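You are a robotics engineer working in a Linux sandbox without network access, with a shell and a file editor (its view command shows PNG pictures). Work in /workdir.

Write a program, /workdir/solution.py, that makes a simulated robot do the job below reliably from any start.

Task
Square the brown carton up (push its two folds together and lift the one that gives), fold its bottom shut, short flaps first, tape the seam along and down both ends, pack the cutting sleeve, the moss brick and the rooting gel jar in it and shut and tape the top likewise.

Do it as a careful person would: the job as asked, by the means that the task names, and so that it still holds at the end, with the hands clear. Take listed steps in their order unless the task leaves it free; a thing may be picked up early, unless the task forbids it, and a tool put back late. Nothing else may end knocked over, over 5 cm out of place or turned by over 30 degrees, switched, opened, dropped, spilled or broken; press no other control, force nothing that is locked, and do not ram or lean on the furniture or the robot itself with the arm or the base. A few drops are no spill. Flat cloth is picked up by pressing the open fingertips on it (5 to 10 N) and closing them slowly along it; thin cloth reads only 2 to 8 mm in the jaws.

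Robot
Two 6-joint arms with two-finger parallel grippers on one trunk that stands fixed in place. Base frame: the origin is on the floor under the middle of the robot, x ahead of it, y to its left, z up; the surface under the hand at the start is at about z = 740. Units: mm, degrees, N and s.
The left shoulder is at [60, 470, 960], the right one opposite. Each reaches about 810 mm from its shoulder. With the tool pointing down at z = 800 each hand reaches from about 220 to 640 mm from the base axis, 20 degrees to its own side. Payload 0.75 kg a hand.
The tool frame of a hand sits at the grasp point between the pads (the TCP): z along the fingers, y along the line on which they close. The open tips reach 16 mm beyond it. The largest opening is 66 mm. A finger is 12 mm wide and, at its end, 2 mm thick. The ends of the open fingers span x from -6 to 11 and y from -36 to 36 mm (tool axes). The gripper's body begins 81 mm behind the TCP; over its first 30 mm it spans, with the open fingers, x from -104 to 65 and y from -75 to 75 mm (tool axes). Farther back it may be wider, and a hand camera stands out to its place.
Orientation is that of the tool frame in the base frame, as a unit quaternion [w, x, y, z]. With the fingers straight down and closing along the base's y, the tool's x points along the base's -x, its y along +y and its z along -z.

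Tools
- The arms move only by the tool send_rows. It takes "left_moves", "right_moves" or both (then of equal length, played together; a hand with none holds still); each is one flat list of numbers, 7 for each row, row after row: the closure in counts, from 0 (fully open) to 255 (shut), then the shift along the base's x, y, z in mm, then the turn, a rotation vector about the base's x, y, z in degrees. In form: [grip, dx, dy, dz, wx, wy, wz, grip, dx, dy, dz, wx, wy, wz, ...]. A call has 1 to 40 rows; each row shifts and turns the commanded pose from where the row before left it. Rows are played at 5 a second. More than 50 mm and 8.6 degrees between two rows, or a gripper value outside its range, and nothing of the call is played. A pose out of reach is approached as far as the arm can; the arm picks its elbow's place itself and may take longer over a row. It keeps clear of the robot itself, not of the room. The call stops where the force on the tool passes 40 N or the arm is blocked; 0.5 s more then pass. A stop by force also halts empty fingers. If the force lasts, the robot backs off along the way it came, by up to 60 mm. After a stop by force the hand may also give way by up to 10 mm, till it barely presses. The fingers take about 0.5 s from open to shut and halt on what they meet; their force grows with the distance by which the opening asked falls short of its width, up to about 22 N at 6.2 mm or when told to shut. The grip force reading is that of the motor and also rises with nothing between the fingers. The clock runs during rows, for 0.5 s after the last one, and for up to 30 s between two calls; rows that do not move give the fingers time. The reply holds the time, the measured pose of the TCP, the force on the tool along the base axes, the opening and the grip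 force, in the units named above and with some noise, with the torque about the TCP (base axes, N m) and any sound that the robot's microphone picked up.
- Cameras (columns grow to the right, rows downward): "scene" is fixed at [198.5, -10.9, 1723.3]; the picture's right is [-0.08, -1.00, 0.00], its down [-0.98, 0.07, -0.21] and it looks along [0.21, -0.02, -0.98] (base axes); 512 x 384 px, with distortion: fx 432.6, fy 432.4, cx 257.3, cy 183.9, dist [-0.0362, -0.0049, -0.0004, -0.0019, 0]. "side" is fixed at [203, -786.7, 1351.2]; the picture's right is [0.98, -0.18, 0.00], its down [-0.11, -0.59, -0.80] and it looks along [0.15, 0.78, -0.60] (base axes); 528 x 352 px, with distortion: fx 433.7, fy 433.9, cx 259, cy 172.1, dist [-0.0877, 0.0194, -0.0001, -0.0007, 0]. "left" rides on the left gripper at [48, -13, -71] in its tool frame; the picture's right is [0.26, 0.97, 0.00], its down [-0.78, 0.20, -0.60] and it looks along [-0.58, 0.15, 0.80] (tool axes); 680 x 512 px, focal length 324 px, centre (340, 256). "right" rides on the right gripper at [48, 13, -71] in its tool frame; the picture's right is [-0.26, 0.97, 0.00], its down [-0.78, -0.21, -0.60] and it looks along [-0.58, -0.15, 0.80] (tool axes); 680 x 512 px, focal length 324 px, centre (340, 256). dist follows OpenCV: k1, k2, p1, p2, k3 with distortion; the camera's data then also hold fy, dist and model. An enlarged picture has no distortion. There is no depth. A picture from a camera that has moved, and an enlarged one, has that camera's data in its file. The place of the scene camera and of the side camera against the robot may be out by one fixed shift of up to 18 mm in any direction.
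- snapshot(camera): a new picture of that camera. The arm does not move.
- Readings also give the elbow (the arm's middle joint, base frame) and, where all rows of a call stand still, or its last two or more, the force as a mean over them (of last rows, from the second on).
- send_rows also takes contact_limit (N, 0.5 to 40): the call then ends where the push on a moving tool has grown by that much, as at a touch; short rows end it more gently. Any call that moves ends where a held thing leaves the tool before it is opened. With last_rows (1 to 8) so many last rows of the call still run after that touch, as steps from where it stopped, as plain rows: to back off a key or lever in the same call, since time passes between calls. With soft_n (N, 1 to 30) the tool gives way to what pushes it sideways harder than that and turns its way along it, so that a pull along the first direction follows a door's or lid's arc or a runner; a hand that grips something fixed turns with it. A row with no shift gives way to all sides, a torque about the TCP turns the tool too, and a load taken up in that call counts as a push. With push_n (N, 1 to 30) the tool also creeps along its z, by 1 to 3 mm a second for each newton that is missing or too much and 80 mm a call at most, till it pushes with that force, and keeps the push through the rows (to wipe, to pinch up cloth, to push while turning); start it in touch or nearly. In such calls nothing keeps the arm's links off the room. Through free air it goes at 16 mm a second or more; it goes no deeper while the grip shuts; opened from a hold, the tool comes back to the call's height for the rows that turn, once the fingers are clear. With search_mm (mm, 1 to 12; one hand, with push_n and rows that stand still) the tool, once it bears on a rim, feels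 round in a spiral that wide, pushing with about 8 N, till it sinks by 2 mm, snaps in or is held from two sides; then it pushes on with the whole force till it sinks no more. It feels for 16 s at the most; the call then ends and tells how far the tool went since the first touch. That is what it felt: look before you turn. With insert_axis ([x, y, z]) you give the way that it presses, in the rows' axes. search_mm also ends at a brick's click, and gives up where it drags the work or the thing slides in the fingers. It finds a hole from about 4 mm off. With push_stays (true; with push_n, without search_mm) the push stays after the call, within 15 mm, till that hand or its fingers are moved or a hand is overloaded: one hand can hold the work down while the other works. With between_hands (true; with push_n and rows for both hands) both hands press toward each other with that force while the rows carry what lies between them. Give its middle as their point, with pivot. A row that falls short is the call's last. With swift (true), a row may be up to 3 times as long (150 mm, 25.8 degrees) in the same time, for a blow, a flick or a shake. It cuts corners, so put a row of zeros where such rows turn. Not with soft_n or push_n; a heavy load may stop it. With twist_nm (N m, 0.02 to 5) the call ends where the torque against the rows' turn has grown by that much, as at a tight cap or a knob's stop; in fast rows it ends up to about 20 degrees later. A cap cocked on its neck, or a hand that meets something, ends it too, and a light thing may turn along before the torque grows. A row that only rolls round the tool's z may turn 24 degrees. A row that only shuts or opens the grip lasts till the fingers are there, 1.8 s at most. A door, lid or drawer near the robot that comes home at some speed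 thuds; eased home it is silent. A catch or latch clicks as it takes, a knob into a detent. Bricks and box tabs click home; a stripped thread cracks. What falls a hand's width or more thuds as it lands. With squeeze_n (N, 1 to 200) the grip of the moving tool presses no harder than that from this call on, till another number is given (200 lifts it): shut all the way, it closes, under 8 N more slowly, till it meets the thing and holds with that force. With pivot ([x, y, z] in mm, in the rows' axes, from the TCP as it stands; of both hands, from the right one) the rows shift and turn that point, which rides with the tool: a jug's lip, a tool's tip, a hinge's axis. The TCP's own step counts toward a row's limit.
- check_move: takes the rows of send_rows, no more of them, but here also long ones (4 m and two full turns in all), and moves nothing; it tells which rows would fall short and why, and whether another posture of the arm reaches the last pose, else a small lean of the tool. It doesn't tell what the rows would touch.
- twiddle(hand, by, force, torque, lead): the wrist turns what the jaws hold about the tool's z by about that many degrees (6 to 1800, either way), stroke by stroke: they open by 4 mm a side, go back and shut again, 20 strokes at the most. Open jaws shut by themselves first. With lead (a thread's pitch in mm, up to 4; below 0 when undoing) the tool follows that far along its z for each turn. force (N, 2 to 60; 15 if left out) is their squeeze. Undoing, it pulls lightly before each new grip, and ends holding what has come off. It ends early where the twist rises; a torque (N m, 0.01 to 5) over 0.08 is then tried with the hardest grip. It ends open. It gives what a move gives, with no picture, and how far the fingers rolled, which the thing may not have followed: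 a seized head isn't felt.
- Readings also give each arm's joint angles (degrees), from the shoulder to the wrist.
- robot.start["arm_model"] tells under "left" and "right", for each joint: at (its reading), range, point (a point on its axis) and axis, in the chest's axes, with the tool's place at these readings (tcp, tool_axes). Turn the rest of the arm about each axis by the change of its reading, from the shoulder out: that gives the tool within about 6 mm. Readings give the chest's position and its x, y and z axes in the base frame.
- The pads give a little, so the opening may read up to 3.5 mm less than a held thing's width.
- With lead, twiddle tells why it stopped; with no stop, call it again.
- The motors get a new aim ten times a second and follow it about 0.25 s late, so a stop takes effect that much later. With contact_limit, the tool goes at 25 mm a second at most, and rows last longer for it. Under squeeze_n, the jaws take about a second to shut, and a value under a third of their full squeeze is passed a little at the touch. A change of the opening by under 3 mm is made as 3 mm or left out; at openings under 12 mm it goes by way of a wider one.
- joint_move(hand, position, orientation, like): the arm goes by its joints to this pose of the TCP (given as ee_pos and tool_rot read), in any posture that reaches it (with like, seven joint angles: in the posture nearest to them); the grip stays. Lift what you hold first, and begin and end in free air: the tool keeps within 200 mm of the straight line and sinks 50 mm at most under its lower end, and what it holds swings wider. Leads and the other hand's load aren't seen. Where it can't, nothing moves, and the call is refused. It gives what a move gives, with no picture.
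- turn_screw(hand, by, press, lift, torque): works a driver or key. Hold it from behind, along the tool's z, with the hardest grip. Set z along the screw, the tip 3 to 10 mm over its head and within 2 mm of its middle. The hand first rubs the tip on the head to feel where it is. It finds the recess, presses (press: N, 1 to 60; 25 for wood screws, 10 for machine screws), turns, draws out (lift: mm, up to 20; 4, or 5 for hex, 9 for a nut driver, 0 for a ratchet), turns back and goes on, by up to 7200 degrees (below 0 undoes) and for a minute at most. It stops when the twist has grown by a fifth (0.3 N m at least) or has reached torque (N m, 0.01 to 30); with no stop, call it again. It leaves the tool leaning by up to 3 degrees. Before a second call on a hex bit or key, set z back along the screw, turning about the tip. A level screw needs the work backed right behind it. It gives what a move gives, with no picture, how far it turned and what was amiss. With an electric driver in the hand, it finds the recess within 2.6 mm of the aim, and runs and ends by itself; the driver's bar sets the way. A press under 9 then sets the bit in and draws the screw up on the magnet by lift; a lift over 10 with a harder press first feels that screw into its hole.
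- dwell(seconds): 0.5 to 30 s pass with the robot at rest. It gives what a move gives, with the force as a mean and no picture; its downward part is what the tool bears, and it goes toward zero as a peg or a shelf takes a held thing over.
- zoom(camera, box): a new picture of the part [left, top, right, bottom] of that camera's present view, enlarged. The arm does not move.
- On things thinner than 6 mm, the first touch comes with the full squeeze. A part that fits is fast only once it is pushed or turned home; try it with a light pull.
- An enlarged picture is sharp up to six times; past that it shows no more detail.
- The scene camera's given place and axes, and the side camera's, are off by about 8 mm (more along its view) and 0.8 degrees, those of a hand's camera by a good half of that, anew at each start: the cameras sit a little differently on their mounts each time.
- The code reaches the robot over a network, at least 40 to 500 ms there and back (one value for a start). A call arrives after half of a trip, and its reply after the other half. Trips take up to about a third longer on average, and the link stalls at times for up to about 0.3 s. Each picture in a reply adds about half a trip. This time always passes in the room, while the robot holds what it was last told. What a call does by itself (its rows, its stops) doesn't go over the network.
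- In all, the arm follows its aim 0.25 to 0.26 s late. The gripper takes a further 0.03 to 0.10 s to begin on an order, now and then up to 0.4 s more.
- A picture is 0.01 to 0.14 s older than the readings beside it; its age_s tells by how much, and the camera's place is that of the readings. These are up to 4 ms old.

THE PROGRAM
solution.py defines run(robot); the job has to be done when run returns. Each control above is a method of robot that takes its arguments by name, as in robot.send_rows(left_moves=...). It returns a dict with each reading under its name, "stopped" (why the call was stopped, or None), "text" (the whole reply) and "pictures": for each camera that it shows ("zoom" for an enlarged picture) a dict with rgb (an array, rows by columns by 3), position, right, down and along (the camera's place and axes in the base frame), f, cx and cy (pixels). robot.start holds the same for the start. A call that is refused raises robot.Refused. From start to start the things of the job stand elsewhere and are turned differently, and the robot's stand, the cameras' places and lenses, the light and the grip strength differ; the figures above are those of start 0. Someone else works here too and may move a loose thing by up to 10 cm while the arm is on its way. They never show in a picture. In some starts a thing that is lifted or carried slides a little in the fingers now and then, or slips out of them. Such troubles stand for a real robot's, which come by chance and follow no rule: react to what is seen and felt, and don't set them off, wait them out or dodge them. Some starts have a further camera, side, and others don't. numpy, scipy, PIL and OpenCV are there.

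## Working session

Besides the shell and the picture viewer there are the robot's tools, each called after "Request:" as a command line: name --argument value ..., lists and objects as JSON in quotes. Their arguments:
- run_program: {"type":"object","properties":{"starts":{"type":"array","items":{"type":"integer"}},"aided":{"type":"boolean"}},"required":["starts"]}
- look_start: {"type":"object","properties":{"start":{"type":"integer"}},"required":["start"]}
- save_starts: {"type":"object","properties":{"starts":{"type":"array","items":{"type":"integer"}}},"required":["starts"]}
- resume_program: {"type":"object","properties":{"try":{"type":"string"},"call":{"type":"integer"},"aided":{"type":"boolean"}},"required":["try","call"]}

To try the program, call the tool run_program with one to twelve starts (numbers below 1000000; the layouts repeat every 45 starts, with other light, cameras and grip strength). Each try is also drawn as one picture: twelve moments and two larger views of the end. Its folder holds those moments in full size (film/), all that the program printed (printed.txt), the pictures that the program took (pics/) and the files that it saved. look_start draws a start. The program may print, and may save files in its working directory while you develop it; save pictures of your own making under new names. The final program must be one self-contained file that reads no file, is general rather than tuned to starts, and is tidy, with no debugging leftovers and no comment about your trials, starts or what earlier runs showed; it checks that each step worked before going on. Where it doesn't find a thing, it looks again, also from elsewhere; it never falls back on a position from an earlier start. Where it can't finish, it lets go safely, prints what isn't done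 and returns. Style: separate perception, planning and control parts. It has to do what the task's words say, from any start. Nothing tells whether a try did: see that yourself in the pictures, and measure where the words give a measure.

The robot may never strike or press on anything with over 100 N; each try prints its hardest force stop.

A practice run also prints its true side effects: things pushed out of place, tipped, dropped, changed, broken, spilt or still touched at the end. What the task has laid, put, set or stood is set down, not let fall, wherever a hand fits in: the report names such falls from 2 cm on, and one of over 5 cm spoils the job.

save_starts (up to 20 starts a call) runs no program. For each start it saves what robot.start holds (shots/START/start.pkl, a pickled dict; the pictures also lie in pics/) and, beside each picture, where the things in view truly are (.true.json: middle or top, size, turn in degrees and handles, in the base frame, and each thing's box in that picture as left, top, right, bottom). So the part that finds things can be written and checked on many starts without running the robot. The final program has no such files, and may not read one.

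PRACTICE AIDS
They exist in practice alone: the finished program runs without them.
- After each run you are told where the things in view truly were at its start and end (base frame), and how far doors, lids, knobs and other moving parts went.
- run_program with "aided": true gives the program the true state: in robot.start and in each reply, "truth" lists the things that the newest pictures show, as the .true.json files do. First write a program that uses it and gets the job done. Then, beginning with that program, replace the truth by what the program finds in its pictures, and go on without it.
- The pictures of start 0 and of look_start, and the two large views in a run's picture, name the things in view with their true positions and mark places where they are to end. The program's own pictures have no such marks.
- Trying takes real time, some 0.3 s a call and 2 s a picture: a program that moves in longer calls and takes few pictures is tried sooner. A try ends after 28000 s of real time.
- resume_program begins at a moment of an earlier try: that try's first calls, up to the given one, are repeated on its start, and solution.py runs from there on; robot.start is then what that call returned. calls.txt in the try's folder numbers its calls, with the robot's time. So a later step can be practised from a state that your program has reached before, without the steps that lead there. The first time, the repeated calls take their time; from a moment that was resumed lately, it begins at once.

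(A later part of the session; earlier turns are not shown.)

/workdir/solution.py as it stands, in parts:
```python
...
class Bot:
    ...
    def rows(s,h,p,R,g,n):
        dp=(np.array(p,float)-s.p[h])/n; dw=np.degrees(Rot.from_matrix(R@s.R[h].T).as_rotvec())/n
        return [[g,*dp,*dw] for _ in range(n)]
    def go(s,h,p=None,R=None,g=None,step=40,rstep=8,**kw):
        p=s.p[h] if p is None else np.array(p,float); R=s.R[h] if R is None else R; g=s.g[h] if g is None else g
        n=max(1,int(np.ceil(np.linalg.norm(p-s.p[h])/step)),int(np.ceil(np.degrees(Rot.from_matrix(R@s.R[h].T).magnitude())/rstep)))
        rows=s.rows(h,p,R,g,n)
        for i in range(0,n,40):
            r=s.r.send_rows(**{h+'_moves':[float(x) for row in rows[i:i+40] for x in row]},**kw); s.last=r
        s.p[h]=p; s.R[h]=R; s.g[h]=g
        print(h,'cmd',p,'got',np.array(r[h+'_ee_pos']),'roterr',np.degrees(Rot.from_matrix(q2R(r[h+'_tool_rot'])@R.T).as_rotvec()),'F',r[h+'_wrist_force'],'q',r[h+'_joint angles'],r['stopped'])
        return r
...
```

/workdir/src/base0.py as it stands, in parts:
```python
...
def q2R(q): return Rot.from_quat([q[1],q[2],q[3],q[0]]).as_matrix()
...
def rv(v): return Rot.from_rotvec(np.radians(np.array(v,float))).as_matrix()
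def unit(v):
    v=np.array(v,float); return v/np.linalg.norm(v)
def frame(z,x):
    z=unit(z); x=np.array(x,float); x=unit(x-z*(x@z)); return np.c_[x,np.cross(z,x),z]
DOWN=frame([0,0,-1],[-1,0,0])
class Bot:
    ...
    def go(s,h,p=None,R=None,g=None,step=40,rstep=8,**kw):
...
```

View /workdir/view/a.png

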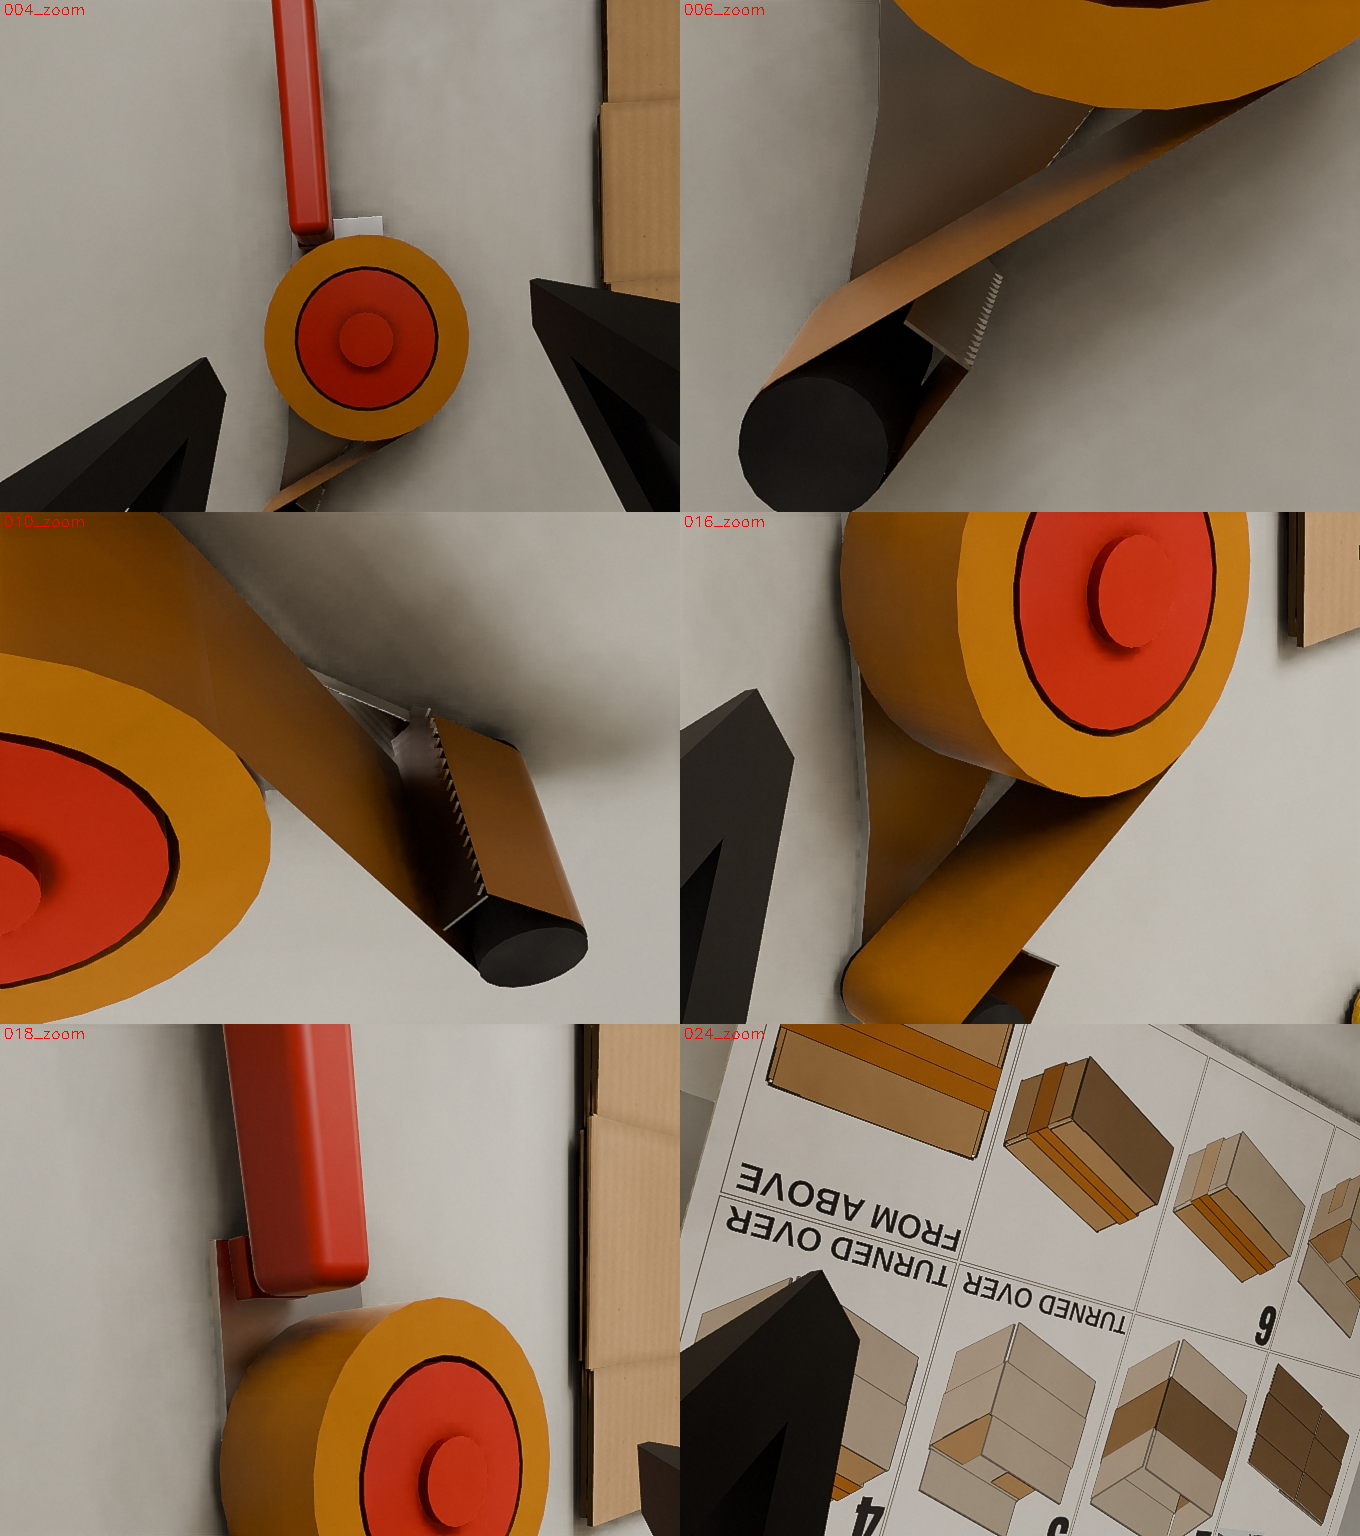

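```bash
cd /workdir; pip list 2>/dev/null | head -40; cat > src/kin0.py <<'E'
SH={'left':np.array([60.,470,960]),'right':np.array([60.,-470,960])}
L1=math.hypot(300,60); A1=math.degrees(math.atan2(60,300)); L2=300.; L3=199.8
QLO=np.array([-175,-104,2,-175,-105,-175.]); QHI=np.array([175,70,178,175,126,175.])
def Rz(a): return rv([0,0,a])
def Ry(a): return rv([0,a,0])
def Rx(a): return rv([a,0,0])
def fk(h,q):
    s=1 if h=='right' else -1
    B=Rz(s*q[0]); e=SH[h]+B@Ry(q[1]+A1)@[0,0,L1]; F=B@Ry(q[1]+q[2]); w=e+F@[0,0,L2]
    R=F@Rz(s*q[3])@Ry(q[4])@Rz(s*q[5])
    return w+R[:,2]*L3,R,e,w
def ik(h,p,R,flip=False):
    s=1 if h=='right' else -1
    w=np.array(p,float)-R[:,2]*L3-SH[h]; r=math.hypot(w[0],w[1]); d=math.hypot(r,w[2])
    c=(d*d-L1*L1-L2*L2)/(2*L1*L2)
    if c>1: return None
    el=math.acos(c); a=math.atan2(r,w[2])-math.atan2(L2*math.sin(el),L1+L2*math.cos(el))
    q0=math.degrees(math.atan2(w[1],w[0])); q1=math.degrees(a)-A1; q2=math.degrees(el)+A1
    M=(Rz(q0)@Ry(q1+q2)).T@R
    b=math.acos(np.clip(M[2,2],-1,1)); a3=math.atan2(M[1,2],M[0,2]); a5=math.atan2(M[2,1],-M[2,0])
    if flip: b,a3,a5=-b,a3+math.pi,a5+math.pi
    wrap=lambda x:(math.degrees(x)+180)%360-180
    return np.array([s*q0,q1,q2,s*wrap(a3),math.degrees(b),s*wrap(a5)])
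E
cat src/base0.py src/kin0.py > /tmp/k.py; cat >> /tmp/k.py <<'E'
for s in (0,1,5):
  d=pickle.load(open(f'shots/{s}/start.pkl','rb'))
  for h in ('left','right'):
    q=np.array(d['arm_model'][h]['at'])[[0,1,3,4,5,6]]
    p,R,e,w=fk(h,q); print(p,d[h+'_ee_pos'],np.degrees(Rot.from_matrix(R@q2R(d[h+'_tool_rot']).T).as_rotvec()),e,d[h+'_elbow'])
    print(q,ik(h,p,R))
print(fk('right',[15.4, 48.0, 71.6, -42.1, 80.8, -59.3])[:2], frame([0,-1,-1],[0,-1,1]))
print(fk('left',[42.5, 24.5, 69.8, -13.6, 71.7, 45.2])[:2])
c=pickle.load(open(f'shots/43/start.pkl','rb'))['pictures']
for k in ('scene','side'): print({a:b for a,b in c[k].items() if a!='rgb'})
E
python3 /tmp/k.py
```

```text
[ 330.   127.9 1017.8] [329.9, 128.2, 1018.0] [ 0.1  0.1 -0.1] [ 145.9  361.4 1232.8] [146.0, 362.0, 1233.0]
[51.7 15.6 77.3  0.1 87.7 51.5] [51.7 15.6 77.3  0.1 87.7 51.5]
[ 370.6 -193.8 1030.1] [370.3, -194.0, 1030.1] [-0.  0.  0.] [ 148.6 -391.3 1242. ] [148.0, -392.0, 1242.0]
[41.6 11.5 80.8  0.1 88.4 41.5] [41.6 11.5 80.8  0.1 88.4 41.5]
[ 399.6  264.5 1002.9] [399.3, 264.5, 1003.0] [-0.   0.  -0.1] [ 148.   416.8 1248.1] [147.9, 417.1, 1247.9]
[31.2  8.3 90.4  0.  82.  31.1] [31.2  8.3 90.4  0.  82.  31.1]
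[ 334.7 -115.2 1050.5] [334.5, -115.4, 1050.8] [-0.1  0.1 -0. ] [ 153.2 -349.7 1225.4] [152.9, -350.3, 1225.9]
[52.2 18.5 66.7  0.  95.5 52.1] [52.2 18.5 66.7  0.  95.5 52.1]
[ 283.5   59.5 1048.5] [283.4, 60.0, 1048.9] [ 0.   0.1 -0.1] [ 142.7  318.6 1212.6] [142.0, 318.9, 1213.2]
[61.4 23.  60.2  0.1 97.7 61.3] [61.4 23.  60.2  0.1 97.7 61.3]
[ 349.6 -230.3 1060.8] [349.4, -230.6, 1061.0] [-0.1 -0.1  0.1] [ 120.  -420.3 1255.8] [120.1, -421.0, 1256.0]
[39.6  3.5 85.6 -0.1 91.5 39.6] [39.6  3.5 85.6 -0.1 91.5 39.6]
(array([ 557.3, -470.2,  824.9]), array([[ 0. , -1. , -0. ],
       [-0.7,  0. , -0.7],
       [ 0.7,  0. , -0.7]])) [[ 0.  -1.   0. ]
 [-0.7 -0.  -0.7]
 [ 0.7  0.  -0.7]]
(array([478.6, 146.9, 997.1]), array([[-0.9, -0. ,  0.3],
       [-0. ,  1. , -0. ],
       [-0.3, -0. , -0.9]]))
{'position': array([  12.8,  362. , 1506.1]), 'right': array([-0.7, -0.7,  0. ]), 'down': array([-0.5,  0.5, -0.7]), 'along': array([ 0.5, -0.5, -0.7]), 'f': 486.0, 'cx': 257.3, 'cy': 183.9, 'fy': 485.8, 'dist': array([-0., -0., -0., -0.,  0.]), 'model': 'radial', 'age_s': 0.056}
{'position': array([ 680.8,  431.8, 1504.4]), 'right': array([-0.9,  0.4,  0. ]), 'down': array([ 0.3,  0.7, -0.6]), 'along': array([-0.2, -0.6, -0.8]), 'f': 368.7, 'cx': 259.0, 'cy': 172.1, 'fy': 368.9, 'dist': array([-0.1,  0. , -0. , -0. ,  0. ]), 'model': 'radial', 'age_s': 0.093}
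```

```bash
cd /workdir; cat > src/dev0.py <<'E'
def proj(c,P):
    d=np.array(P,float)-c['position']; z=d@c['along']
    x=(d@c['right'])/z; y=(d@c['down'])/z
    if 'dist' in c:
        k=c['dist']; r2=x*x+y*y; s=1+k[0]*r2+k[1]*r2*r2
        x,y=x*s+2*k[2]*x*y+k[3]*(r2+2*x*x), y*s+k[2]*(r2+2*y*y)+2*k[3]*x*y
    return np.array([c['cx']+c['f']*x, c['cy']+c.get('fy',c['f'])*y]),z
def zoomat(robot,cam,P,rad):
    c=robot.start['pictures'][cam] if cam in ('scene','side') and cam in robot.start['pictures'] else robot.snapshot(camera=cam)['pictures'][cam]
    (u,v),z=proj(c,P); s=rad*c['f']/z
    H,W=c['rgb'].shape[:2]
    box=[max(0,u-s*W/H),max(0,v-s),min(W,u+s*W/H),min(H,v+s)]
    try: return robot.zoom(camera=cam,box=[int(x) for x in box])
    except Exception as e: print(e)
E
cat src/base0.py src/kin0.py src/dev0.py > solution.py; cat >> solution.py <<'E'
def run(robot):
    b=Bot(robot)
    c=robot.start['pictures']['scene']; print(c['position'])
    b.go('right',[300,-450,1100],DOWN)
    P=np.array([400,0,900.])
    v=unit(P-c['position'])
    z=unit(np.array([0,0,-1])-v*(v@[0,0,-1]))
    z=unit(np.array([1,0,-0.5])-v*(v@[1,0,-0.5]))
    y=v if np.cross(v,z)[2]<0 else -v
    R=np.c_[np.cross(y,z),y,z]
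    print(ik('left',P+z*80,R))
    b.go('left',P+z*80,R)
    r=zoomat(robot,'scene',P,130); pickle.dump((r,b.last),open('a.pkl','wb'))
    b.go('left',P+z*80,R@Rz(90))
    r=zoomat(robot,'scene',P,130); pickle.dump((r,b.last),open('b.pkl','wb'))
    b.go('left',g=255)
    r=zoomat(robot,'scene',P,130); pickle.dump((r,b.last),open('c.pkl','wb'))
    r=zoomat(robot,'scene',P+z*50,55); pickle.dump((r,b.last),open('d.pkl','wb'))
    robot.snapshot(camera='left')
E
```

```text
(no output)
```

Request:
run_program --starts '[2]'

```text
start 2: the program ran to its end; ended at 11 s after 9 calls; force stops 0; side effects: none; picture: runs/008_start2/film.png
truly, at the start (base frame, mm): brown carton middle [436.0, -61.0, 742.0], turned -97.0 degrees; cutting sleeve middle [561.0, 154.0, 759.0], turned -89.0 degrees; brown carton inside top [391.0, -55.0, 818.0], turned -97.0 degrees; moss brick middle [468.0, 136.0, 756.0], turned -88.0 degrees; rooting gel jar middle [372.0, 160.0, 760.0], turned -87.0 degrees; brown carton back bottom flap middle [329.0, -199.0, 751.0], turned to 0.0 degrees (shut 90.0, open 0.0); brown carton front bottom flap middle [348.0, -50.0, 742.0], turned to 0.0 degrees (shut 90.0, open 0.0); brown carton left bottom flap middle [356.0, -15.0, 748.0], turned to 0.0 degrees (shut 90.0, open 0.0); brown carton right bottom flap middle [328.0, -234.0, 744.0], turned to -0.0 degrees (shut 90.0, open 0.0); brown carton back wall middle [417.0, -210.0, 751.0], turned to 178.0 degrees (shut 90.0, open 0.0); brown carton left wall middle [440.0, -26.0, 748.0], turned to 2.0 degrees (shut 90.0, open 0.0); brown carton right wall middle [413.0, -245.0, 744.0], turned to 2.0 degrees (shut 90.0, open 0.0); brown carton back top flap middle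 [505.0, -221.0, 751.0], turned to 0.0 degrees (shut 90.0, open 0.0); brown carton front top flap middle [524.0, -72.0, 742.0], turned to 0.0 degrees (shut 90.0, open 0.0); brown carton left top flap middle [524.0, -37.0, 748.0], turned to 0.0 degrees (shut 90.0, open 0.0); brown carton right top flap middle [497.0, -255.0, 744.0], turned to -0.0 degrees (shut 90.0, open 0.0)
truly, at the end (base frame, mm): brown carton middle [436.0, -61.0, 742.0], turned -97.0 degrees; cutting sleeve middle [561.0, 154.0, 759.0], turned -89.0 degrees; brown carton inside top [391.0, -55.0, 818.0], turned -97.0 degrees; moss brick middle [468.0, 136.0, 756.0], turned -88.0 degrees; rooting gel jar middle [372.0, 160.0, 760.0], turned -87.0 degrees; brown carton left wall middle [440.0, -26.0, 748.0], turned to 2.0 degrees (shut 90.0, open 0.0); brown carton left top flap middle [524.0, -37.0, 748.0], turned to 0.0 degrees (shut 90.0, open 0.0); brown carton front top flap middle [524.0, -72.0, 742.0], turned to 0.0 degrees (shut 90.0, open 0.0); brown carton left bottom flap middle [356.0, -15.0, 748.0], turned to 0.0 degrees (shut 90.0, open 0.0); brown carton front bottom flap middle [348.0, -50.0, 742.0], turned to 0.0 degrees (shut 90.0, open 0.0); brown carton back wall middle [417.0, -210.0, 751.0], turned to 178.0 degrees (shut 90.0, open 0.0); brown carton back top flap middle [505.0, -221.0, 751.0], turned to 0.0 degrees (shut 90.0, open 0.0); brown carton back bottom flap middle [329.0, -199.0, 751.0], turned to 0.0 degrees (shut 90.0, open 0.0); brown carton right wall middle [413.0, -245.0, 744.0], turned to 2.0 degrees (shut 90.0, open 0.0); brown carton right top flap middle [497.0, -255.0, 744.0], turned to -0.0 degrees (shut 90.0, open 0.0); carton leaflet middle [774.0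, 66.0, 873.0], turned -76.0 degrees
truly, parts that move: brown carton back bottom flap turns from 90 (shut) to 0 (open) degrees: 0 at the start, 0 to 0 on the way, 0 at the end; brown carton front bottom flap turns from 90 (shut) to 0 (open) degrees: 0 at the start, 0 to 0 on the way, 0 at the end; brown carton left bottom flap turns from 90 (shut) to 0 (open) degrees: 0 at the start, 0 to 0 on the way, 0 at the end; brown carton right bottom flap turns from 90 (shut) to 0 (open) degrees: -0 at the start, -0 to -0 on the way, -0 at the end; brown carton back wall turns from 90 (shut) to 0 (open) degrees: 178 at the start, 178 to 178 on the way, 178 at the end; brown carton left wall turns from 90 (shut) to 0 (open) degrees: 2 at the start, 2 to 2 on the way, 2 at the end; brown carton right wall turns from 90 (shut) to 0 (open) degrees: 2 at the start, 2 to 2 on the way, 2 at the end; brown carton back top flap turns from 90 (shut) to 0 (open) degrees: 0 at the start, 0 to 0 on the way, 0 at the end
[ 335.4 -690.6 1336. ]
right cmd [ 300. -450. 1100.] got [ 302.4 -447.5 1098.2] roterr [0.5 1.1 0. ] F [1.1, 0.6, -4.0] q [4.8, -20.7, 0.0, 103.8, 0.6, 98.1, 4.9] None
[  62.2   46.7   81.8 -105.    44.9  161.5]
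left cmd [473.2 -21.9 876.2] got [468.8 -18.9 872.8] roterr [ 0.5  0.6 -0.7] F [-4.0, 6.3, 2.0] q [62.2, 46.0, 0.0, 83.5, -105.8, 44.2, 162.1] None
left cmd [473.2 -21.9 876.2] got [469.8 -18.4 868. ] roterr [ 1.2  1.7 -1. ] F [-4.2, 3.0, 0.0] q [62.0, 46.2, 0.0, 83.2, -104.6, 43.3, 70.8] None
left cmd [473.2 -21.9 876.2] got [470.1 -18.2 867.6] roterr [ 1.3  1.8 -1.1] F [0.0, -2.1, -0.2] q [62.0, 46.3, 0.0, 83.2, -104.3, 43.2, 70.5] None
```

```bash
cd /workdir; cat src/base0.py src/kin0.py src/dev0.py > tools/lib0.py; cat > /tmp/g.py <<'E'
import sys; sys.path.insert(0,'/workdir/tools')
from lib0 import *
out=[]
for n,ax in (('a',0),('b',1),('c',1),('d',1)):
    r,l=pickle.load(open(f'runs/008_start2/{n}.pkl','rb'))
    c=r['pictures']['zoom']; im=cv2.resize(c['rgb'][:,:,::-1],None,fx=1.7,fy=1.7,interpolation=cv2.INTER_CUBIC)
    im=(255*(im/255.)**0.6).astype(np.uint8)
    p=np.array(l['left_ee_pos']);R=q2R(l['left_tool_rot'])
    for a in range(-120,121,20):
        for z in range(-200,21,20):
            v=np.zeros(3);v[ax]=a;v[2]=z
            u,_=proj(c,p+R@v); u=(u+.5)*1.7
            cv2.circle(im,(int(u[0]),int(u[1])),3 if a==0 and z==0 else 1,(0,0,255) if (a%100==0 or z%100==0) else (0,255,0),-1)
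    out.append(im)
cv2.imwrite('view/a.png',np.vstack([np.hstack(out[:2]),np.hstack(out[2:])]))
E
python3 /tmp/g.py
```

```text
(no output)
```

View /workdir/view/a.png

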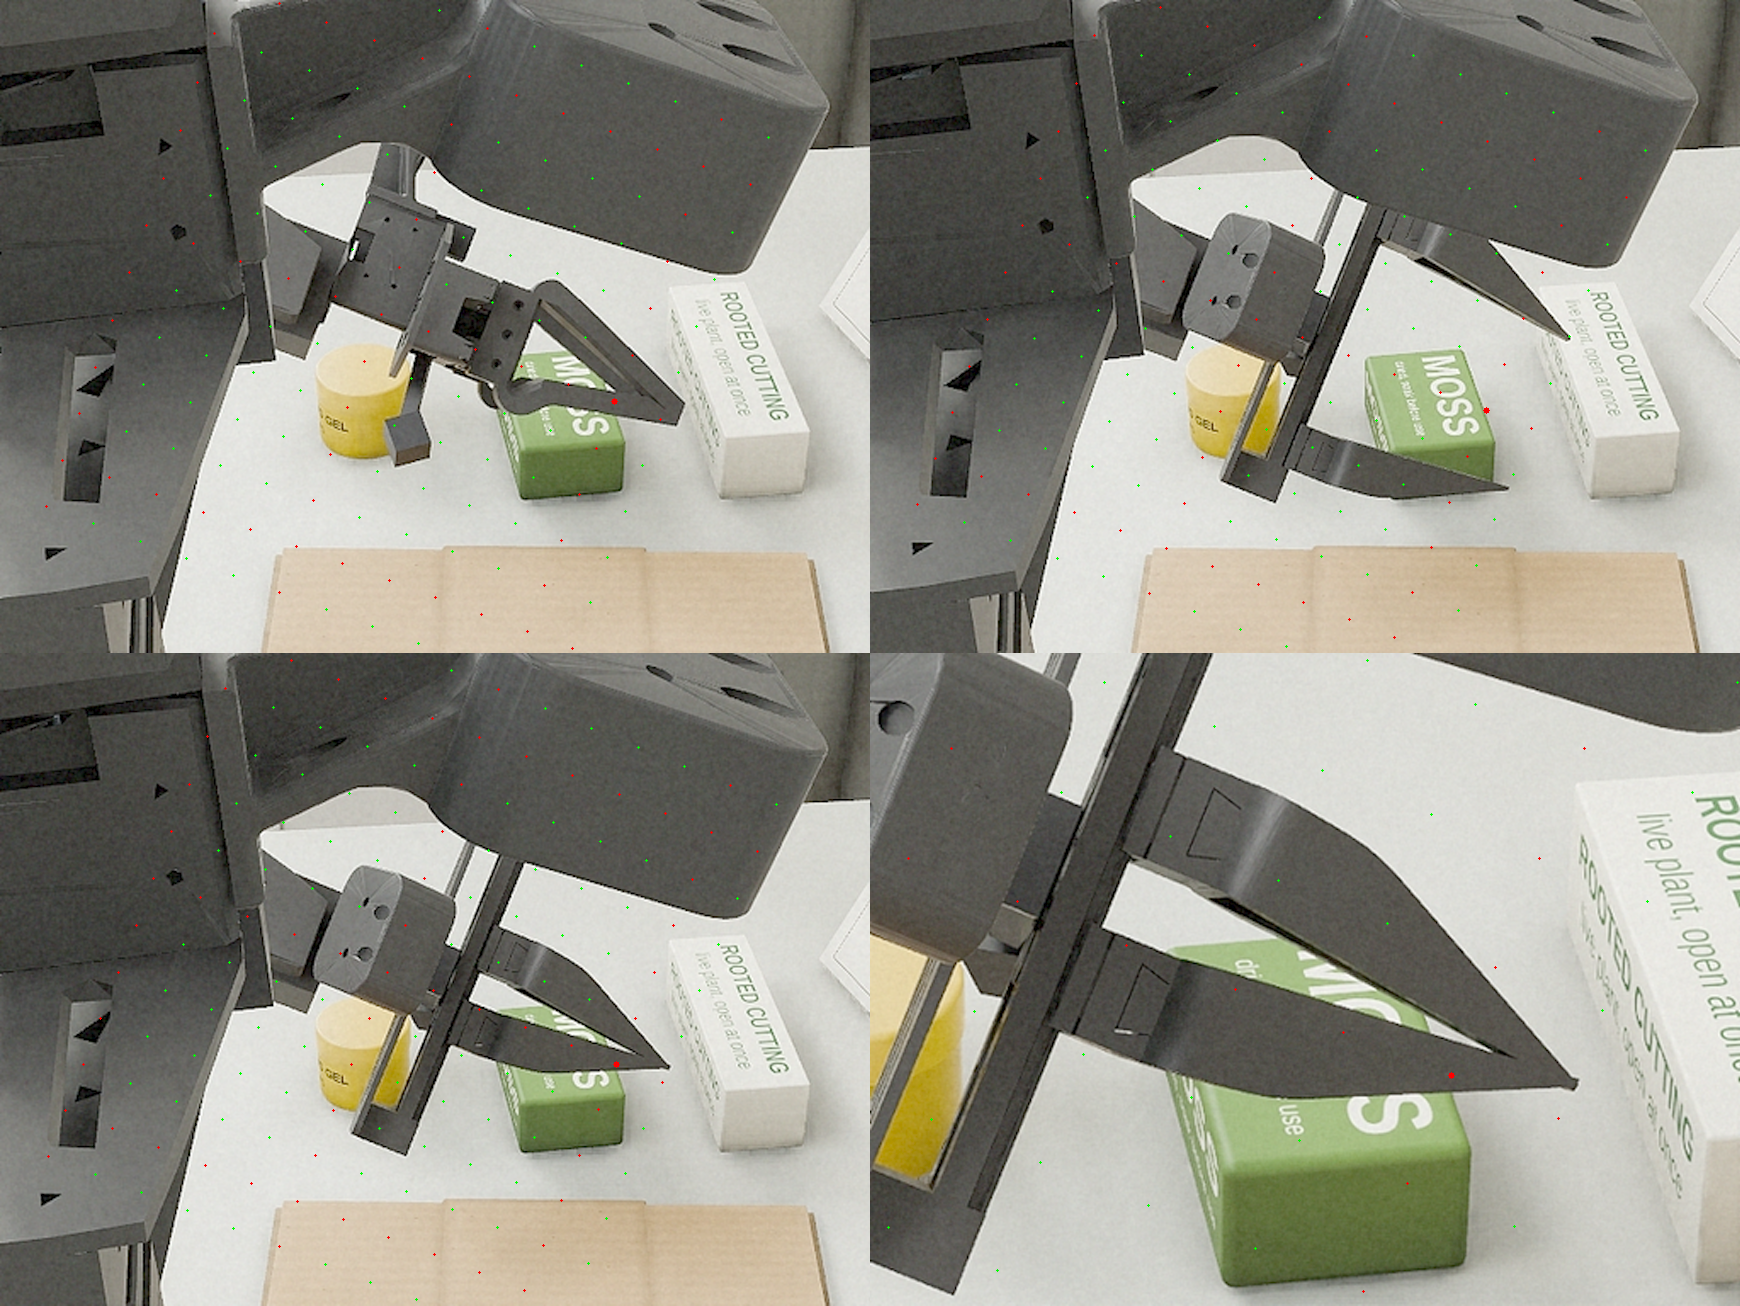

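```bash
cd /workdir; cat > src/base0.py <<'E'
import os, sys, json, pickle, math, time, numpy as np, cv2
from scipy.spatial.transform import Rotation as Rot
np.set_printoptions(precision=1, suppress=True, linewidth=200)
def q2R(q): return Rot.from_quat([q[1],q[2],q[3],q[0]]).as_matrix()
def R2q(R):
    q=Rot.from_matrix(R).as_quat(); return [float(q[3]),float(q[0]),float(q[1]),float(q[2])]
def rv(v): return Rot.from_rotvec(np.radians(np.array(v,float))).as_matrix()
def lg(R): return np.degrees(Rot.from_matrix(R).as_rotvec())
def V(*a): return np.array(a,float)
def unit(v):
    v=np.array(v,float); return v/np.linalg.norm(v)
def frame(z,x):
    z=unit(z); x=np.array(x,float); x=unit(x-z*(x@z)); return np.c_[x,np.cross(z,x),z]
def sind(a): return math.sin(math.radians(a))
def cosd(a): return math.cos(math.radians(a))
DOWN=frame([0,0,-1],[-1,0,0])
H=('left','right')
class Bot:
    def __init__(s,robot):
        s.r=robot; s.last=robot.start; s.n=0; s.truth={}
        s.p={};s.R={}
        for h in H: s.sync(h)
        s.g={h:(0 if s.last[h+'_gripper_width']>64 else 255) for h in H}
        s.upd(s.last)
    def upd(s,r):
        for t in r.get('truth',[]): s.truth[t['name'].replace('brown carton ','')]=t
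    def pos(s,h): return np.array(s.last[h+'_ee_pos'])
    def rot(s,h): return q2R(s.last[h+'_tool_rot'])
    def F(s,h): return np.array(s.last[h+'_wrist_force'])
    def sync(s,h): s.p[h]=s.pos(h); s.R[h]=s.rot(h)
    def path(s,left=None,right=None,step=40,rstep=8,hold=0,quiet=False,**kw):
        W={h:w for h,w in zip(H,(left,right)) if w}
        N=max(len(w) for w in W.values()); rows={h:[] for h in W}
        for i in range(N):
            seg={}
            for h,w in W.items():
                e=list(w[min(i,len(w)-1)])+[None]*2
                p=s.p[h] if e[0] is None else np.array(e[0],float); R=s.R[h] if e[1] is None else e[1]; g=s.g[h] if e[2] is None else e[2]
                q=ik(h,p,R)
                if q is None or (q<QLO).any() or (q>QHI).any(): print('!! unreachable',h,p,q)
                seg[h]=(p-s.p[h],lg(R@s.R[h].T),g); s.p[h],s.R[h],s.g[h]=p,R,g
            n=max([1]+[int(np.ceil(max(np.linalg.norm(d)/step,np.linalg.norm(w)/rstep)-1e-6)) for d,w,g in seg.values()])
            for h,(d,w,g) in seg.items(): rows[h]+=[[g,*(d/n),*(w/n)]]*n
        for h in W: rows[h]+=[[s.g[h],0,0,0,0,0,0]]*hold
        n=len(rows[h])
        for i in range(0,n,40):
            r=s.r.send_rows(**{h+'_moves':[float(x) for row in rows[h][i:i+40] for x in row] for h in W},**kw); s.last=r; s.upd(r); s.n+=1
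            if r['stopped']: break
        if not quiet or r['stopped']:
            for h in W: s.show(h)
        if r['stopped']:
            print('STOPPED',r['stopped'])
            for h in W: s.sync(h)
        if 'sound' in r: print('sound',r['sound'])
        return r
    def show(s,h):
        r=s.last
        print(f"[{s.n}]",h[0],'cmd',s.p[h],'err',s.pos(h)-s.p[h],'rot',lg(s.rot(h)@s.R[h].T),'F',s.F(h),'w',r[h+'_gripper_width'])
    def go(s,h,p=None,R=None,g=None,**kw): return s.path(**{h:[(p,R,g)]},**kw)
    def settle(s,h,p,R=None,n=2):
        for i in range(n):
            e=np.array(p)-s.pos(h); w=lg((s.R[h] if R is None else R)@s.rot(h).T) if R is not None else V(0,0,0)
            if np.linalg.norm(e)<1 and np.linalg.norm(w)<0.7: break
            s.go(h,s.p[h]+e,rv(w)@s.R[h],quiet=True)
    def snap(s,cam):
        r=s.r.snapshot(camera=cam); s.upd(r); s.n+=1; return r
    def zoom(s,cam,P,rad):
        r=zoomat(s.r,cam,P,rad); s.n+=1
        if r: s.upd(r)
        return r
    def state(s):
        T={t['name'].replace('brown carton ',''):t for t in s.last.get('truth',[])}
        o=[]
        for n,t in sorted(T.items()):
            if 'now' in t: o.append(''.join(w[0] if w not in('back','bottom') else w[:2] for w in n.split())+f"={t['now']:.0f}")
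            elif n in('brown carton','red tape gun'): o.append(f"{n} {t['centre']} y{t['yaw']} t{t['tilt']}")
        print('   ',' '.join(o))
E
cat > mk.sh <<'E'
#!/bin/bash
cd /workdir; cat src/base0.py src/kin0.py src/dev0.py > tools/lib0.py; cat tools/lib0.py "$@" > solution.py
E
chmod +x mk.sh; mkdir -p exp; cat > exp/e1.py <<'E'
def run(robot):
    b=Bot(robot); b.state()
    RL=frame([0,-sind(25),-cosd(25)],[0,1,0]); RR=frame([0,sind(45),-cosd(45)],[0,-1,0])
    print(ik('left',[430,-20,760],RL),ik('right',[430,-420,760],RR))
    b.path(left=[([430,-10,900],RL,0)],right=[([430,-440,900],RR,0)])
    b.path(left=[([430,-10,780],RL,0)],right=[([430,-440,780],RR,0)])
    b.snap('left');b.snap('right')
    b.go('left',[430,-10,735],step=4,contact_limit=4); print(b.last['text'][:200]); b.show('left')
    b.go('right',[430,-440,735],step=4,contact_limit=4); b.show('right')
    b.zoom('scene',[430,-220,760],200)
    p0=b.p['right'].copy()
    for i in range(8):
        b.go('right',b.p['right']+[0,6,0],step=3); b.state()
    b.zoom('scene',[430,-220,760],200);b.snap('left');b.snap('right')
    for i in range(6):
        b.go('right',b.p['right']+[0,3,8],step=4); b.state()
    b.zoom('scene',[430,-220,760],200);b.snap('left');b.snap('right')
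E
./mk.sh exp/e1.py
```

```text
(no output)
```

Request:
run_program --starts '[43]' --aided true

```text
start 43: the program ran to its end; ended at 24 s after 27 calls; force stops 0; side effects: none; picture: runs/009_start43/film.png
truly, at the start (base frame, mm): brown carton middle [430.0, -145.0, 742.0], turned -90.0 degrees; cutting sleeve middle [560.0, 120.0, 759.0], turned -90.0 degrees; brown carton inside top [385.0, -145.0, 818.0], turned -90.0 degrees; moss brick middle [460.0, 120.0, 756.0], turned -90.0 degrees; rooting gel jar middle [360.0, 120.0, 760.0], turned -90.0 degrees; brown carton front bottom flap middle [341.0, -145.0, 742.0], turned to 0.0 degrees (shut 90.0, open 0.0); brown carton left bottom flap middle [345.0, -110.0, 748.0], turned to 0.0 degrees (shut 90.0, open 0.0); brown carton back bottom flap middle [341.0, -295.0, 751.0], turned to 0.0 degrees (shut 90.0, open 0.0); brown carton left wall middle [430.0, -110.0, 748.0], turned to 2.0 degrees (shut 90.0, open 0.0); brown carton back wall middle [430.0, -295.0, 751.0], turned to 178.0 degrees (shut 90.0, open 0.0); brown carton front top flap middle [519.0, -145.0, 742.0], turned to 0.0 degrees (shut 90.0, open 0.0); brown carton left top flap middle [515.0, -110.0, 748.0], turned to 0.0 degrees (shut 90.0, open 0.0); brown carton back top flap middle [519.0, -295.0, 751.0], turned to 0.0 degrees (shut 90.0, open 0.0); red tape gun middle [470.0, -560.0, 769.0], turned 0.0 degrees
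truly, at the end (base frame, mm): brown carton middle [430.0, -145.0, 742.0], turned -90.0 degrees; cutting sleeve middle [560.0, 120.0, 759.0], turned -90.0 degrees; brown carton inside top [385.0, -145.0, 818.0], turned -90.0 degrees; moss brick middle [460.0, 120.0, 756.0], turned -90.0 degrees; rooting gel jar middle [360.0, 120.0, 760.0], turned -90.0 degrees; brown carton left wall middle [430.0, -110.0, 748.0], turned to 2.0 degrees (shut 90.0, open 0.0); brown carton back wall middle [430.0, -295.0, 751.0], turned to 178.0 degrees (shut 90.0, open 0.0); brown carton right top flap middle [515.0, -330.0, 744.0], turned to -0.0 degrees (shut 90.0, open 0.0); brown carton left bottom flap middle [345.0, -110.0, 748.0], turned to 0.0 degrees (shut 90.0, open 0.0); brown carton left top flap middle [515.0, -110.0, 748.0], turned to 0.0 degrees (shut 90.0, open 0.0); brown carton back bottom flap middle [341.0, -295.0, 751.0], turned to 0.0 degrees (shut 90.0, open 0.0); brown carton back top flap middle [519.0, -295.0, 751.0], turned to 0.0 degrees (shut 90.0, open 0.0); brown carton front bottom flap middle [341.0, -145.0, 742.0], turned to 0.0 degrees (shut 90.0, open 0.0); brown carton front top flap middle [519.0, -145.0, 742.0], turned to 0.0 degrees (shut 90.0, open 0.0); red tape gun middle [470.0, -560.0, 769.0], turned 0.0 degrees; carton leaflet middle [760.0, 50.0, 873.0], turned -90.0 degrees
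truly, parts that move: brown carton front bottom flap turns from 90 (shut) to 0 (open) degrees: 0 at the start, 0 to 0 on the way, 0 at the end; brown carton left bottom flap turns from 90 (shut) to 0 (open) degrees: 0 at the start, 0 to 0 on the way, 0 at the end; brown carton back bottom flap turns from 90 (shut) to 0 (open) degrees: 0 at the start, 0 to 0 on the way, 0 at the end; brown carton left wall turns from 90 (shut) to 0 (open) degrees: 2 at the start, 2 to 2 on the way, 2 at the end; brown carton back wall turns from 90 (shut) to 0 (open) degrees: 178 at the start, 178 to 178 on the way, 178 at the end; brown carton front top flap turns from 90 (shut) to 0 (open) degrees: 0 at the start, 0 to 0 on the way, 0 at the end; brown carton left top flap turns from 90 (shut) to 0 (open) degrees: 0 at the start, 0 to 0 on the way, 0 at the end; brown carton back top flap turns from 90 (shut) to 0 (open) degrees: 0 at the start, 0 to 0 on the way, 0 at the end
ot [ 0.2  0.8 -0.1] F [ 6.4 -2.1 -2.9] w 66.0
    babof=0 batf=0 baw=178 brown carton [430.0, -145.0, 742.0] y-90.0 t0 fbof=0 lbof=0 ltf=0 lw=2 red tape gun [470.0, -560.0, 769.0] y0.0 t0 rbof=-0 rtf=-0 rw=2
[12] r cmd [ 428.7 -409.1  782.6] err [-0.1 -1.2 -2.4] rot [ 0.2  0.9 -0.1] F [ 6.5 -2.5 -4.3] w 66.0
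    babof=0 batf=0 baw=178 brown carton [430.0, -145.0, 742.0] y-90.0 t0 fbof=0 lbof=0 ltf=0 lw=2 red tape gun [470.0, -560.0, 769.0] y0.0 t0 rbof=-0 rtf=-0 rw=2
[13] r cmd [ 428.7 -403.1  782.6] err [-1.8 -0.7 -3.5] rot [ 0.2  1.2 -0.1] F [ 6.2 -1.5 -6.1] w 66.0
    babof=0 batf=0 baw=178 brown carton [430.0, -145.0, 742.0] y-90.0 t0 fbof=0 ftf=0 lbof=0 ltf=0 lw=2 rbof=-0 rtf=-0 rw=2
[14] r cmd [ 428.7 -397.1  782.6] err [-0.7 -0.4 -3.9] rot [0.2 1.1 0. ] F [ 6.2 -1.9 -5.5] w 66.0
    babof=0 batf=0 baw=178 brown carton [430.0, -145.0, 742.0] y-90.0 t0 fbof=0 ftf=0 lbof=0 ltf=0 lw=2 rbof=-0 rtf=-0 rw=2
[15] r cmd [ 428.7 -391.1  782.6] err [-0.9 -1.2 -4.4] rot [0.2 1.1 0. ] F [ 6.8 -1.5 -4.3] w 66.0
    babof=0 batf=0 baw=178 brown carton [430.0, -145.0, 742.0] y-90.0 t0 fbof=0 ftf=0 lbof=0 ltf=0 lw=2 rbof=-0 rtf=-0 rw=2
[19] r cmd [ 428.7 -388.1  790.6] err [-0.9 -1.7 -6.4] rot [ 0.1  1.1 -0.3] F [ 7.3 -1.9 -5.7] w 66.0
    babof=0 batf=0 baw=178 brown carton [430.0, -145.0, 742.0] y-90.0 t0 fbof=0 ftf=0 lbof=0 ltf=0 lw=2 rbof=-0 rtf=-0 rw=2
[20] r cmd [ 428.7 -385.1  798.6] err [-0.2 -0.7 -5.4] rot [ 0.2  0.9 -0.4] F [ 6.6 -1.3 -7.1] w 66.0
    babof=0 batf=0 baw=178 brown carton [430.0, -145.0, 742.0] y-90.0 t0 fbof=0 ftf=0 lbof=0 ltf=0 lw=2 rbof=-0 rtf=-0 rw=2
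[21] r cmd [ 428.7 -382.1  806.6] err [ 0.4 -0.9 -5.2] rot [ 0.2  1.  -0.5] F [ 6.9 -1.2 -6. ] w 66.0
    babof=0 batf=0 baw=178 brown carton [430.0, -145.0, 742.0] y-90.0 t0 fbof=0 ftf=0 lbof=0 ltf=0 lw=2 rbof=-0 rtf=-0 rw=2
[22] r cmd [ 428.7 -379.1  814.6] err [ 0.5 -1.1 -5.3] rot [ 0.2  1.  -0.4] F [ 7.5 -0.9 -4.2] w 66.0
    babof=0 batf=0 baw=178 brown carton [430.0, -145.0, 742.0] y-90.0 t0 fbof=0 ftf=0 lbof=0 ltf=0 lw=2 rbof=-0 rtf=-0 rw=2
[23] r cmd [ 428.7 -376.1  822.6] err [ 0.6 -1.  -5.9] rot [ 0.2  1.  -0.4] F [ 6.7 -1.2 -5.7] w 66.0
    babof=0 batf=0 baw=178 brown carton [430.0, -145.0, 742.0] y-90.0 t0 fbof=0 ftf=0 lbof=0 ltf=0 lw=2 rbof=-0 rtf=-0 rw=2
[24] r cmd [ 428.7 -373.1  830.6] err [ 0.1 -0.7 -5.3] rot [ 0.2  1.1 -0.3] F [ 5.8 -0.6 -6.6] w 66.0
    babof=0 batf=0 baw=178 brown carton [430.0, -145.0, 742.0] y-90.0 t0 fbof=0 ftf=0 lbof=0 ltf=0 lw=2 rbof=-0 rtf=-0 rw=2
```

```bash
cd /workdir; head -24 runs/009_start43/printed.txt | cut -c1-400
```

```text
    babof=0 batf=0 baw=178 brown carton [430.0, -145.0, 742.0] y-90.0 t0 fbof=0 ftf=0 lbof=0 ltf=0 lw=2 red tape gun [470.0, -560.0, 769.0] y0.0 t0
[ 47.6  56.   61.3  23.2  46.2 -56.1] [ -13.9   37.6  112.3   53.9   58.2 -145.1]
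[1] l cmd [430. -10. 900.] err [-2.5  2.1  0.3] rot [ 0.4  1.7 -0.2] F [-9.9 10.2 -1.3] w 66.0
[1] r cmd [ 430. -440.  900.] err [-2.4  2.1  4.4] rot [1.  1.3 0.3] F [-7.3  3.6  0.6] w 66.0
[2] l cmd [430. -10. 780.] err [-2.   1.2  6. ] rot [-0.2  1.5 -0.5] F [ 1.7 -1.9  2.5] w 66.0
[2] r cmd [ 430. -440.  780.] err [-0.7  1.1  7.8] rot [1.  1.  0.9] F [-0.9  1.2  3.1] w 66.0
[5] l cmd [430. -10. 735.] err [-3.1  1.8 23.2] rot [ 0.1  1.6 -0.4] F [ 0.3 -1.8  0.6] w 66.0
STOPPED stopped in row 8 (left hand): the force on the tool changed by as much as was asked; the commanded pose now lies on the row's line, as far along as the tool got
time_s: 7.0
left_ee_pos: [426.9, -8.2, 758.2]
left_tool_rot: [0.142, 0.691, 0.69, -0.163]
left_wrist_force: [0.3, -1.8, 0.6]
left_ft_torque: [-0.13, -0.28, 0.06]
left_gripper_width: 66.0
left_grip_for
[5] l cmd [426.9  -8.2 758.2] err [0. 0. 0.] rot [0. 0. 0.] F [ 0.3 -1.8  0.6] w 66.0
[6] r cmd [ 430. -440.  735.] err [-1.3  0.9 47.6] rot [0.7 0.8 1.1] F [-1.4  0.8 -1.9] w 66.0
STOPPED stopped in row 4 (right hand): the force on the tool changed by as much as was asked; the commanded pose now lies on the row's line, as far along as the tool got
[6] r cmd [ 428.7 -439.1  782.6] err [0. 0. 0.] rot [0. 0. 0.] F [-1.4  0.8 -1.9] w 66.0
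[8] r cmd [ 428.7 -433.1  782.6] err [ 0.6 -0.7  0. ] rot [ 0.1  0.4 -0.2] F [ 4.  -1.7 -2.9] w 66.0
    babof=0 baw=178 brown carton [430.0, -145.0, 742.0] y-90.0 t0 fbof=0 ftf=0 lbof=0 ltf=0 lw=2 red tape gun [470.0, -560.0, 769.0] y0.0 t0 rbof=-0 rtf=-0 rw=2
[9] r cmd [ 428.7 -427.1  782.6] err [ 0.5 -0.5 -0.4] rot [ 0.2  0.6 -0.2] F [ 5.5 -2.1 -3.3] w 66.0
    babof=0 batf=0 baw=178 brown carton [430.0, -145.0, 742.0] y-90.0 t0 fbof=0 lbof=0 ltf=0 lw=2 red tape gun [470.0, -560.0, 769.0] y0.0 t0 rbof=-0 rtf=-0 rw=2
[10] r cmd [ 428.7 -421.1  782.6] err [-0.8 -0.7 -1.4] rot [ 0.2  0.8 -0.1] F [ 6.1 -1.6 -3.7] w 66.0
```

```bash
cd /workdir; python3 - <<'E'
s=open('src/base0.py').read()
s=s.replace("def q2R(q)","""_log=None
def print(*a):
    global _log
    if os.path.exists('.link'):
        if _log is None: _log=open('log.txt','a',buffering=1)
        _log.write(' '.join(str(x) for x in a)+'\\n')
    else: sys.stdout.write(' '.join(str(x) for x in a)+'\\n')
def q2R(q)""",1)
s=s.replace("        N=max(len(w) for w in W.values()); rows={h:[] for h in W}\n","        N=max(len(w) for w in W.values()); rows={h:[] for h in W}; p0={h:s.p[h].copy() for h in W}; R0={h:s.R[h].copy() for h in W}\n")
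s=s.replace("""            print('STOPPED',r['stopped'])
            for h in W: s.sync(h)
""","""            print('STOPPED',r['stopped'][:250])
            import re
            m=re.search(r'row (\\d+)',r['stopped']); k=i+int(m.group(1)) if m else n
            for h in W:
                P=[p0[h]];RR=[R0[h]]
                for row in rows[h][:k]: P.append(P[-1]+row[1:4]); RR.append(rv(row[4:7])@RR[-1])
                best=None
                for j in range(max(0,len(P)-8),len(P)-1):
                    for t in np.linspace(0,1,21):
                        p=P[j]+(P[j+1]-P[j])*t; R=rv(np.array(rows[h][j][4:7])*t)@RR[j]
                        c=np.linalg.norm(p-s.pos(h))+np.linalg.norm(lg(R@s.rot(h).T))
                        if best is None or c<best[0]: best=(c,p,R)
                s.p[h],s.R[h]=best[1:]
                if "row's line" not in r['stopped']: s.sync(h)
""")
s=s.replace("""o.append(f"{n} {t['centre']} y{t['yaw']} t{t['tilt']}")""","""o.append(f"{n.split()[-1]}{[int(x) for x in t['centre']]} y{t['yaw']:.0f} t{t['tilt']:.0f}")""")
s=s.replace("            if 'now' in t: o.append","            if 'now' in t and abs(t['now'])<0.5: pass\n            elif 'now' in t: o.append")
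open('src/base0.py','w').write(s)
E
cat > exp/e1.py <<'E'
def run(robot):
    b=Bot(robot); b.state()
    RL=frame([0,-sind(25),-cosd(25)],[0,1,0]); RR=frame([0,sind(25),-cosd(25)],[-1,0,0])
    tipR=V(0,-33,16)
    def pr(tip,R): return V(*tip)-R@tipR
    b.path(left=[([430,-18,900],RL,0)],right=[(pr([430,-418,900],RR),RR,0)])
    b.path(left=[([430,-18,775],RL,0)],right=[(pr([430,-418,760],RR),RR,0)])
    b.go('left',[430,-18,735],step=4,contact_limit=5); b.show('left')
    b.go('right',pr([430,-418,720],RR),step=4,contact_limit=5); b.show('right'); print('tip',b.pos('right')+b.rot('right')@tipR)
    b.zoom('scene',[430,-220,760],200)
    for i in range(5):
        b.go('right',b.p['right']+[0,6,0],step=3); b.state()
    b.zoom('scene',[430,-220,760],200);b.snap('left');b.snap('right')
    for i in range(8):
        b.go('right',b.p['right']+[0,1+i*0.7,10],step=4); b.state()
    b.zoom('scene',[430,-220,760],200);b.snap('left');b.snap('right')
E
./mk.sh exp/e1.py
```

```text
(no output)
```

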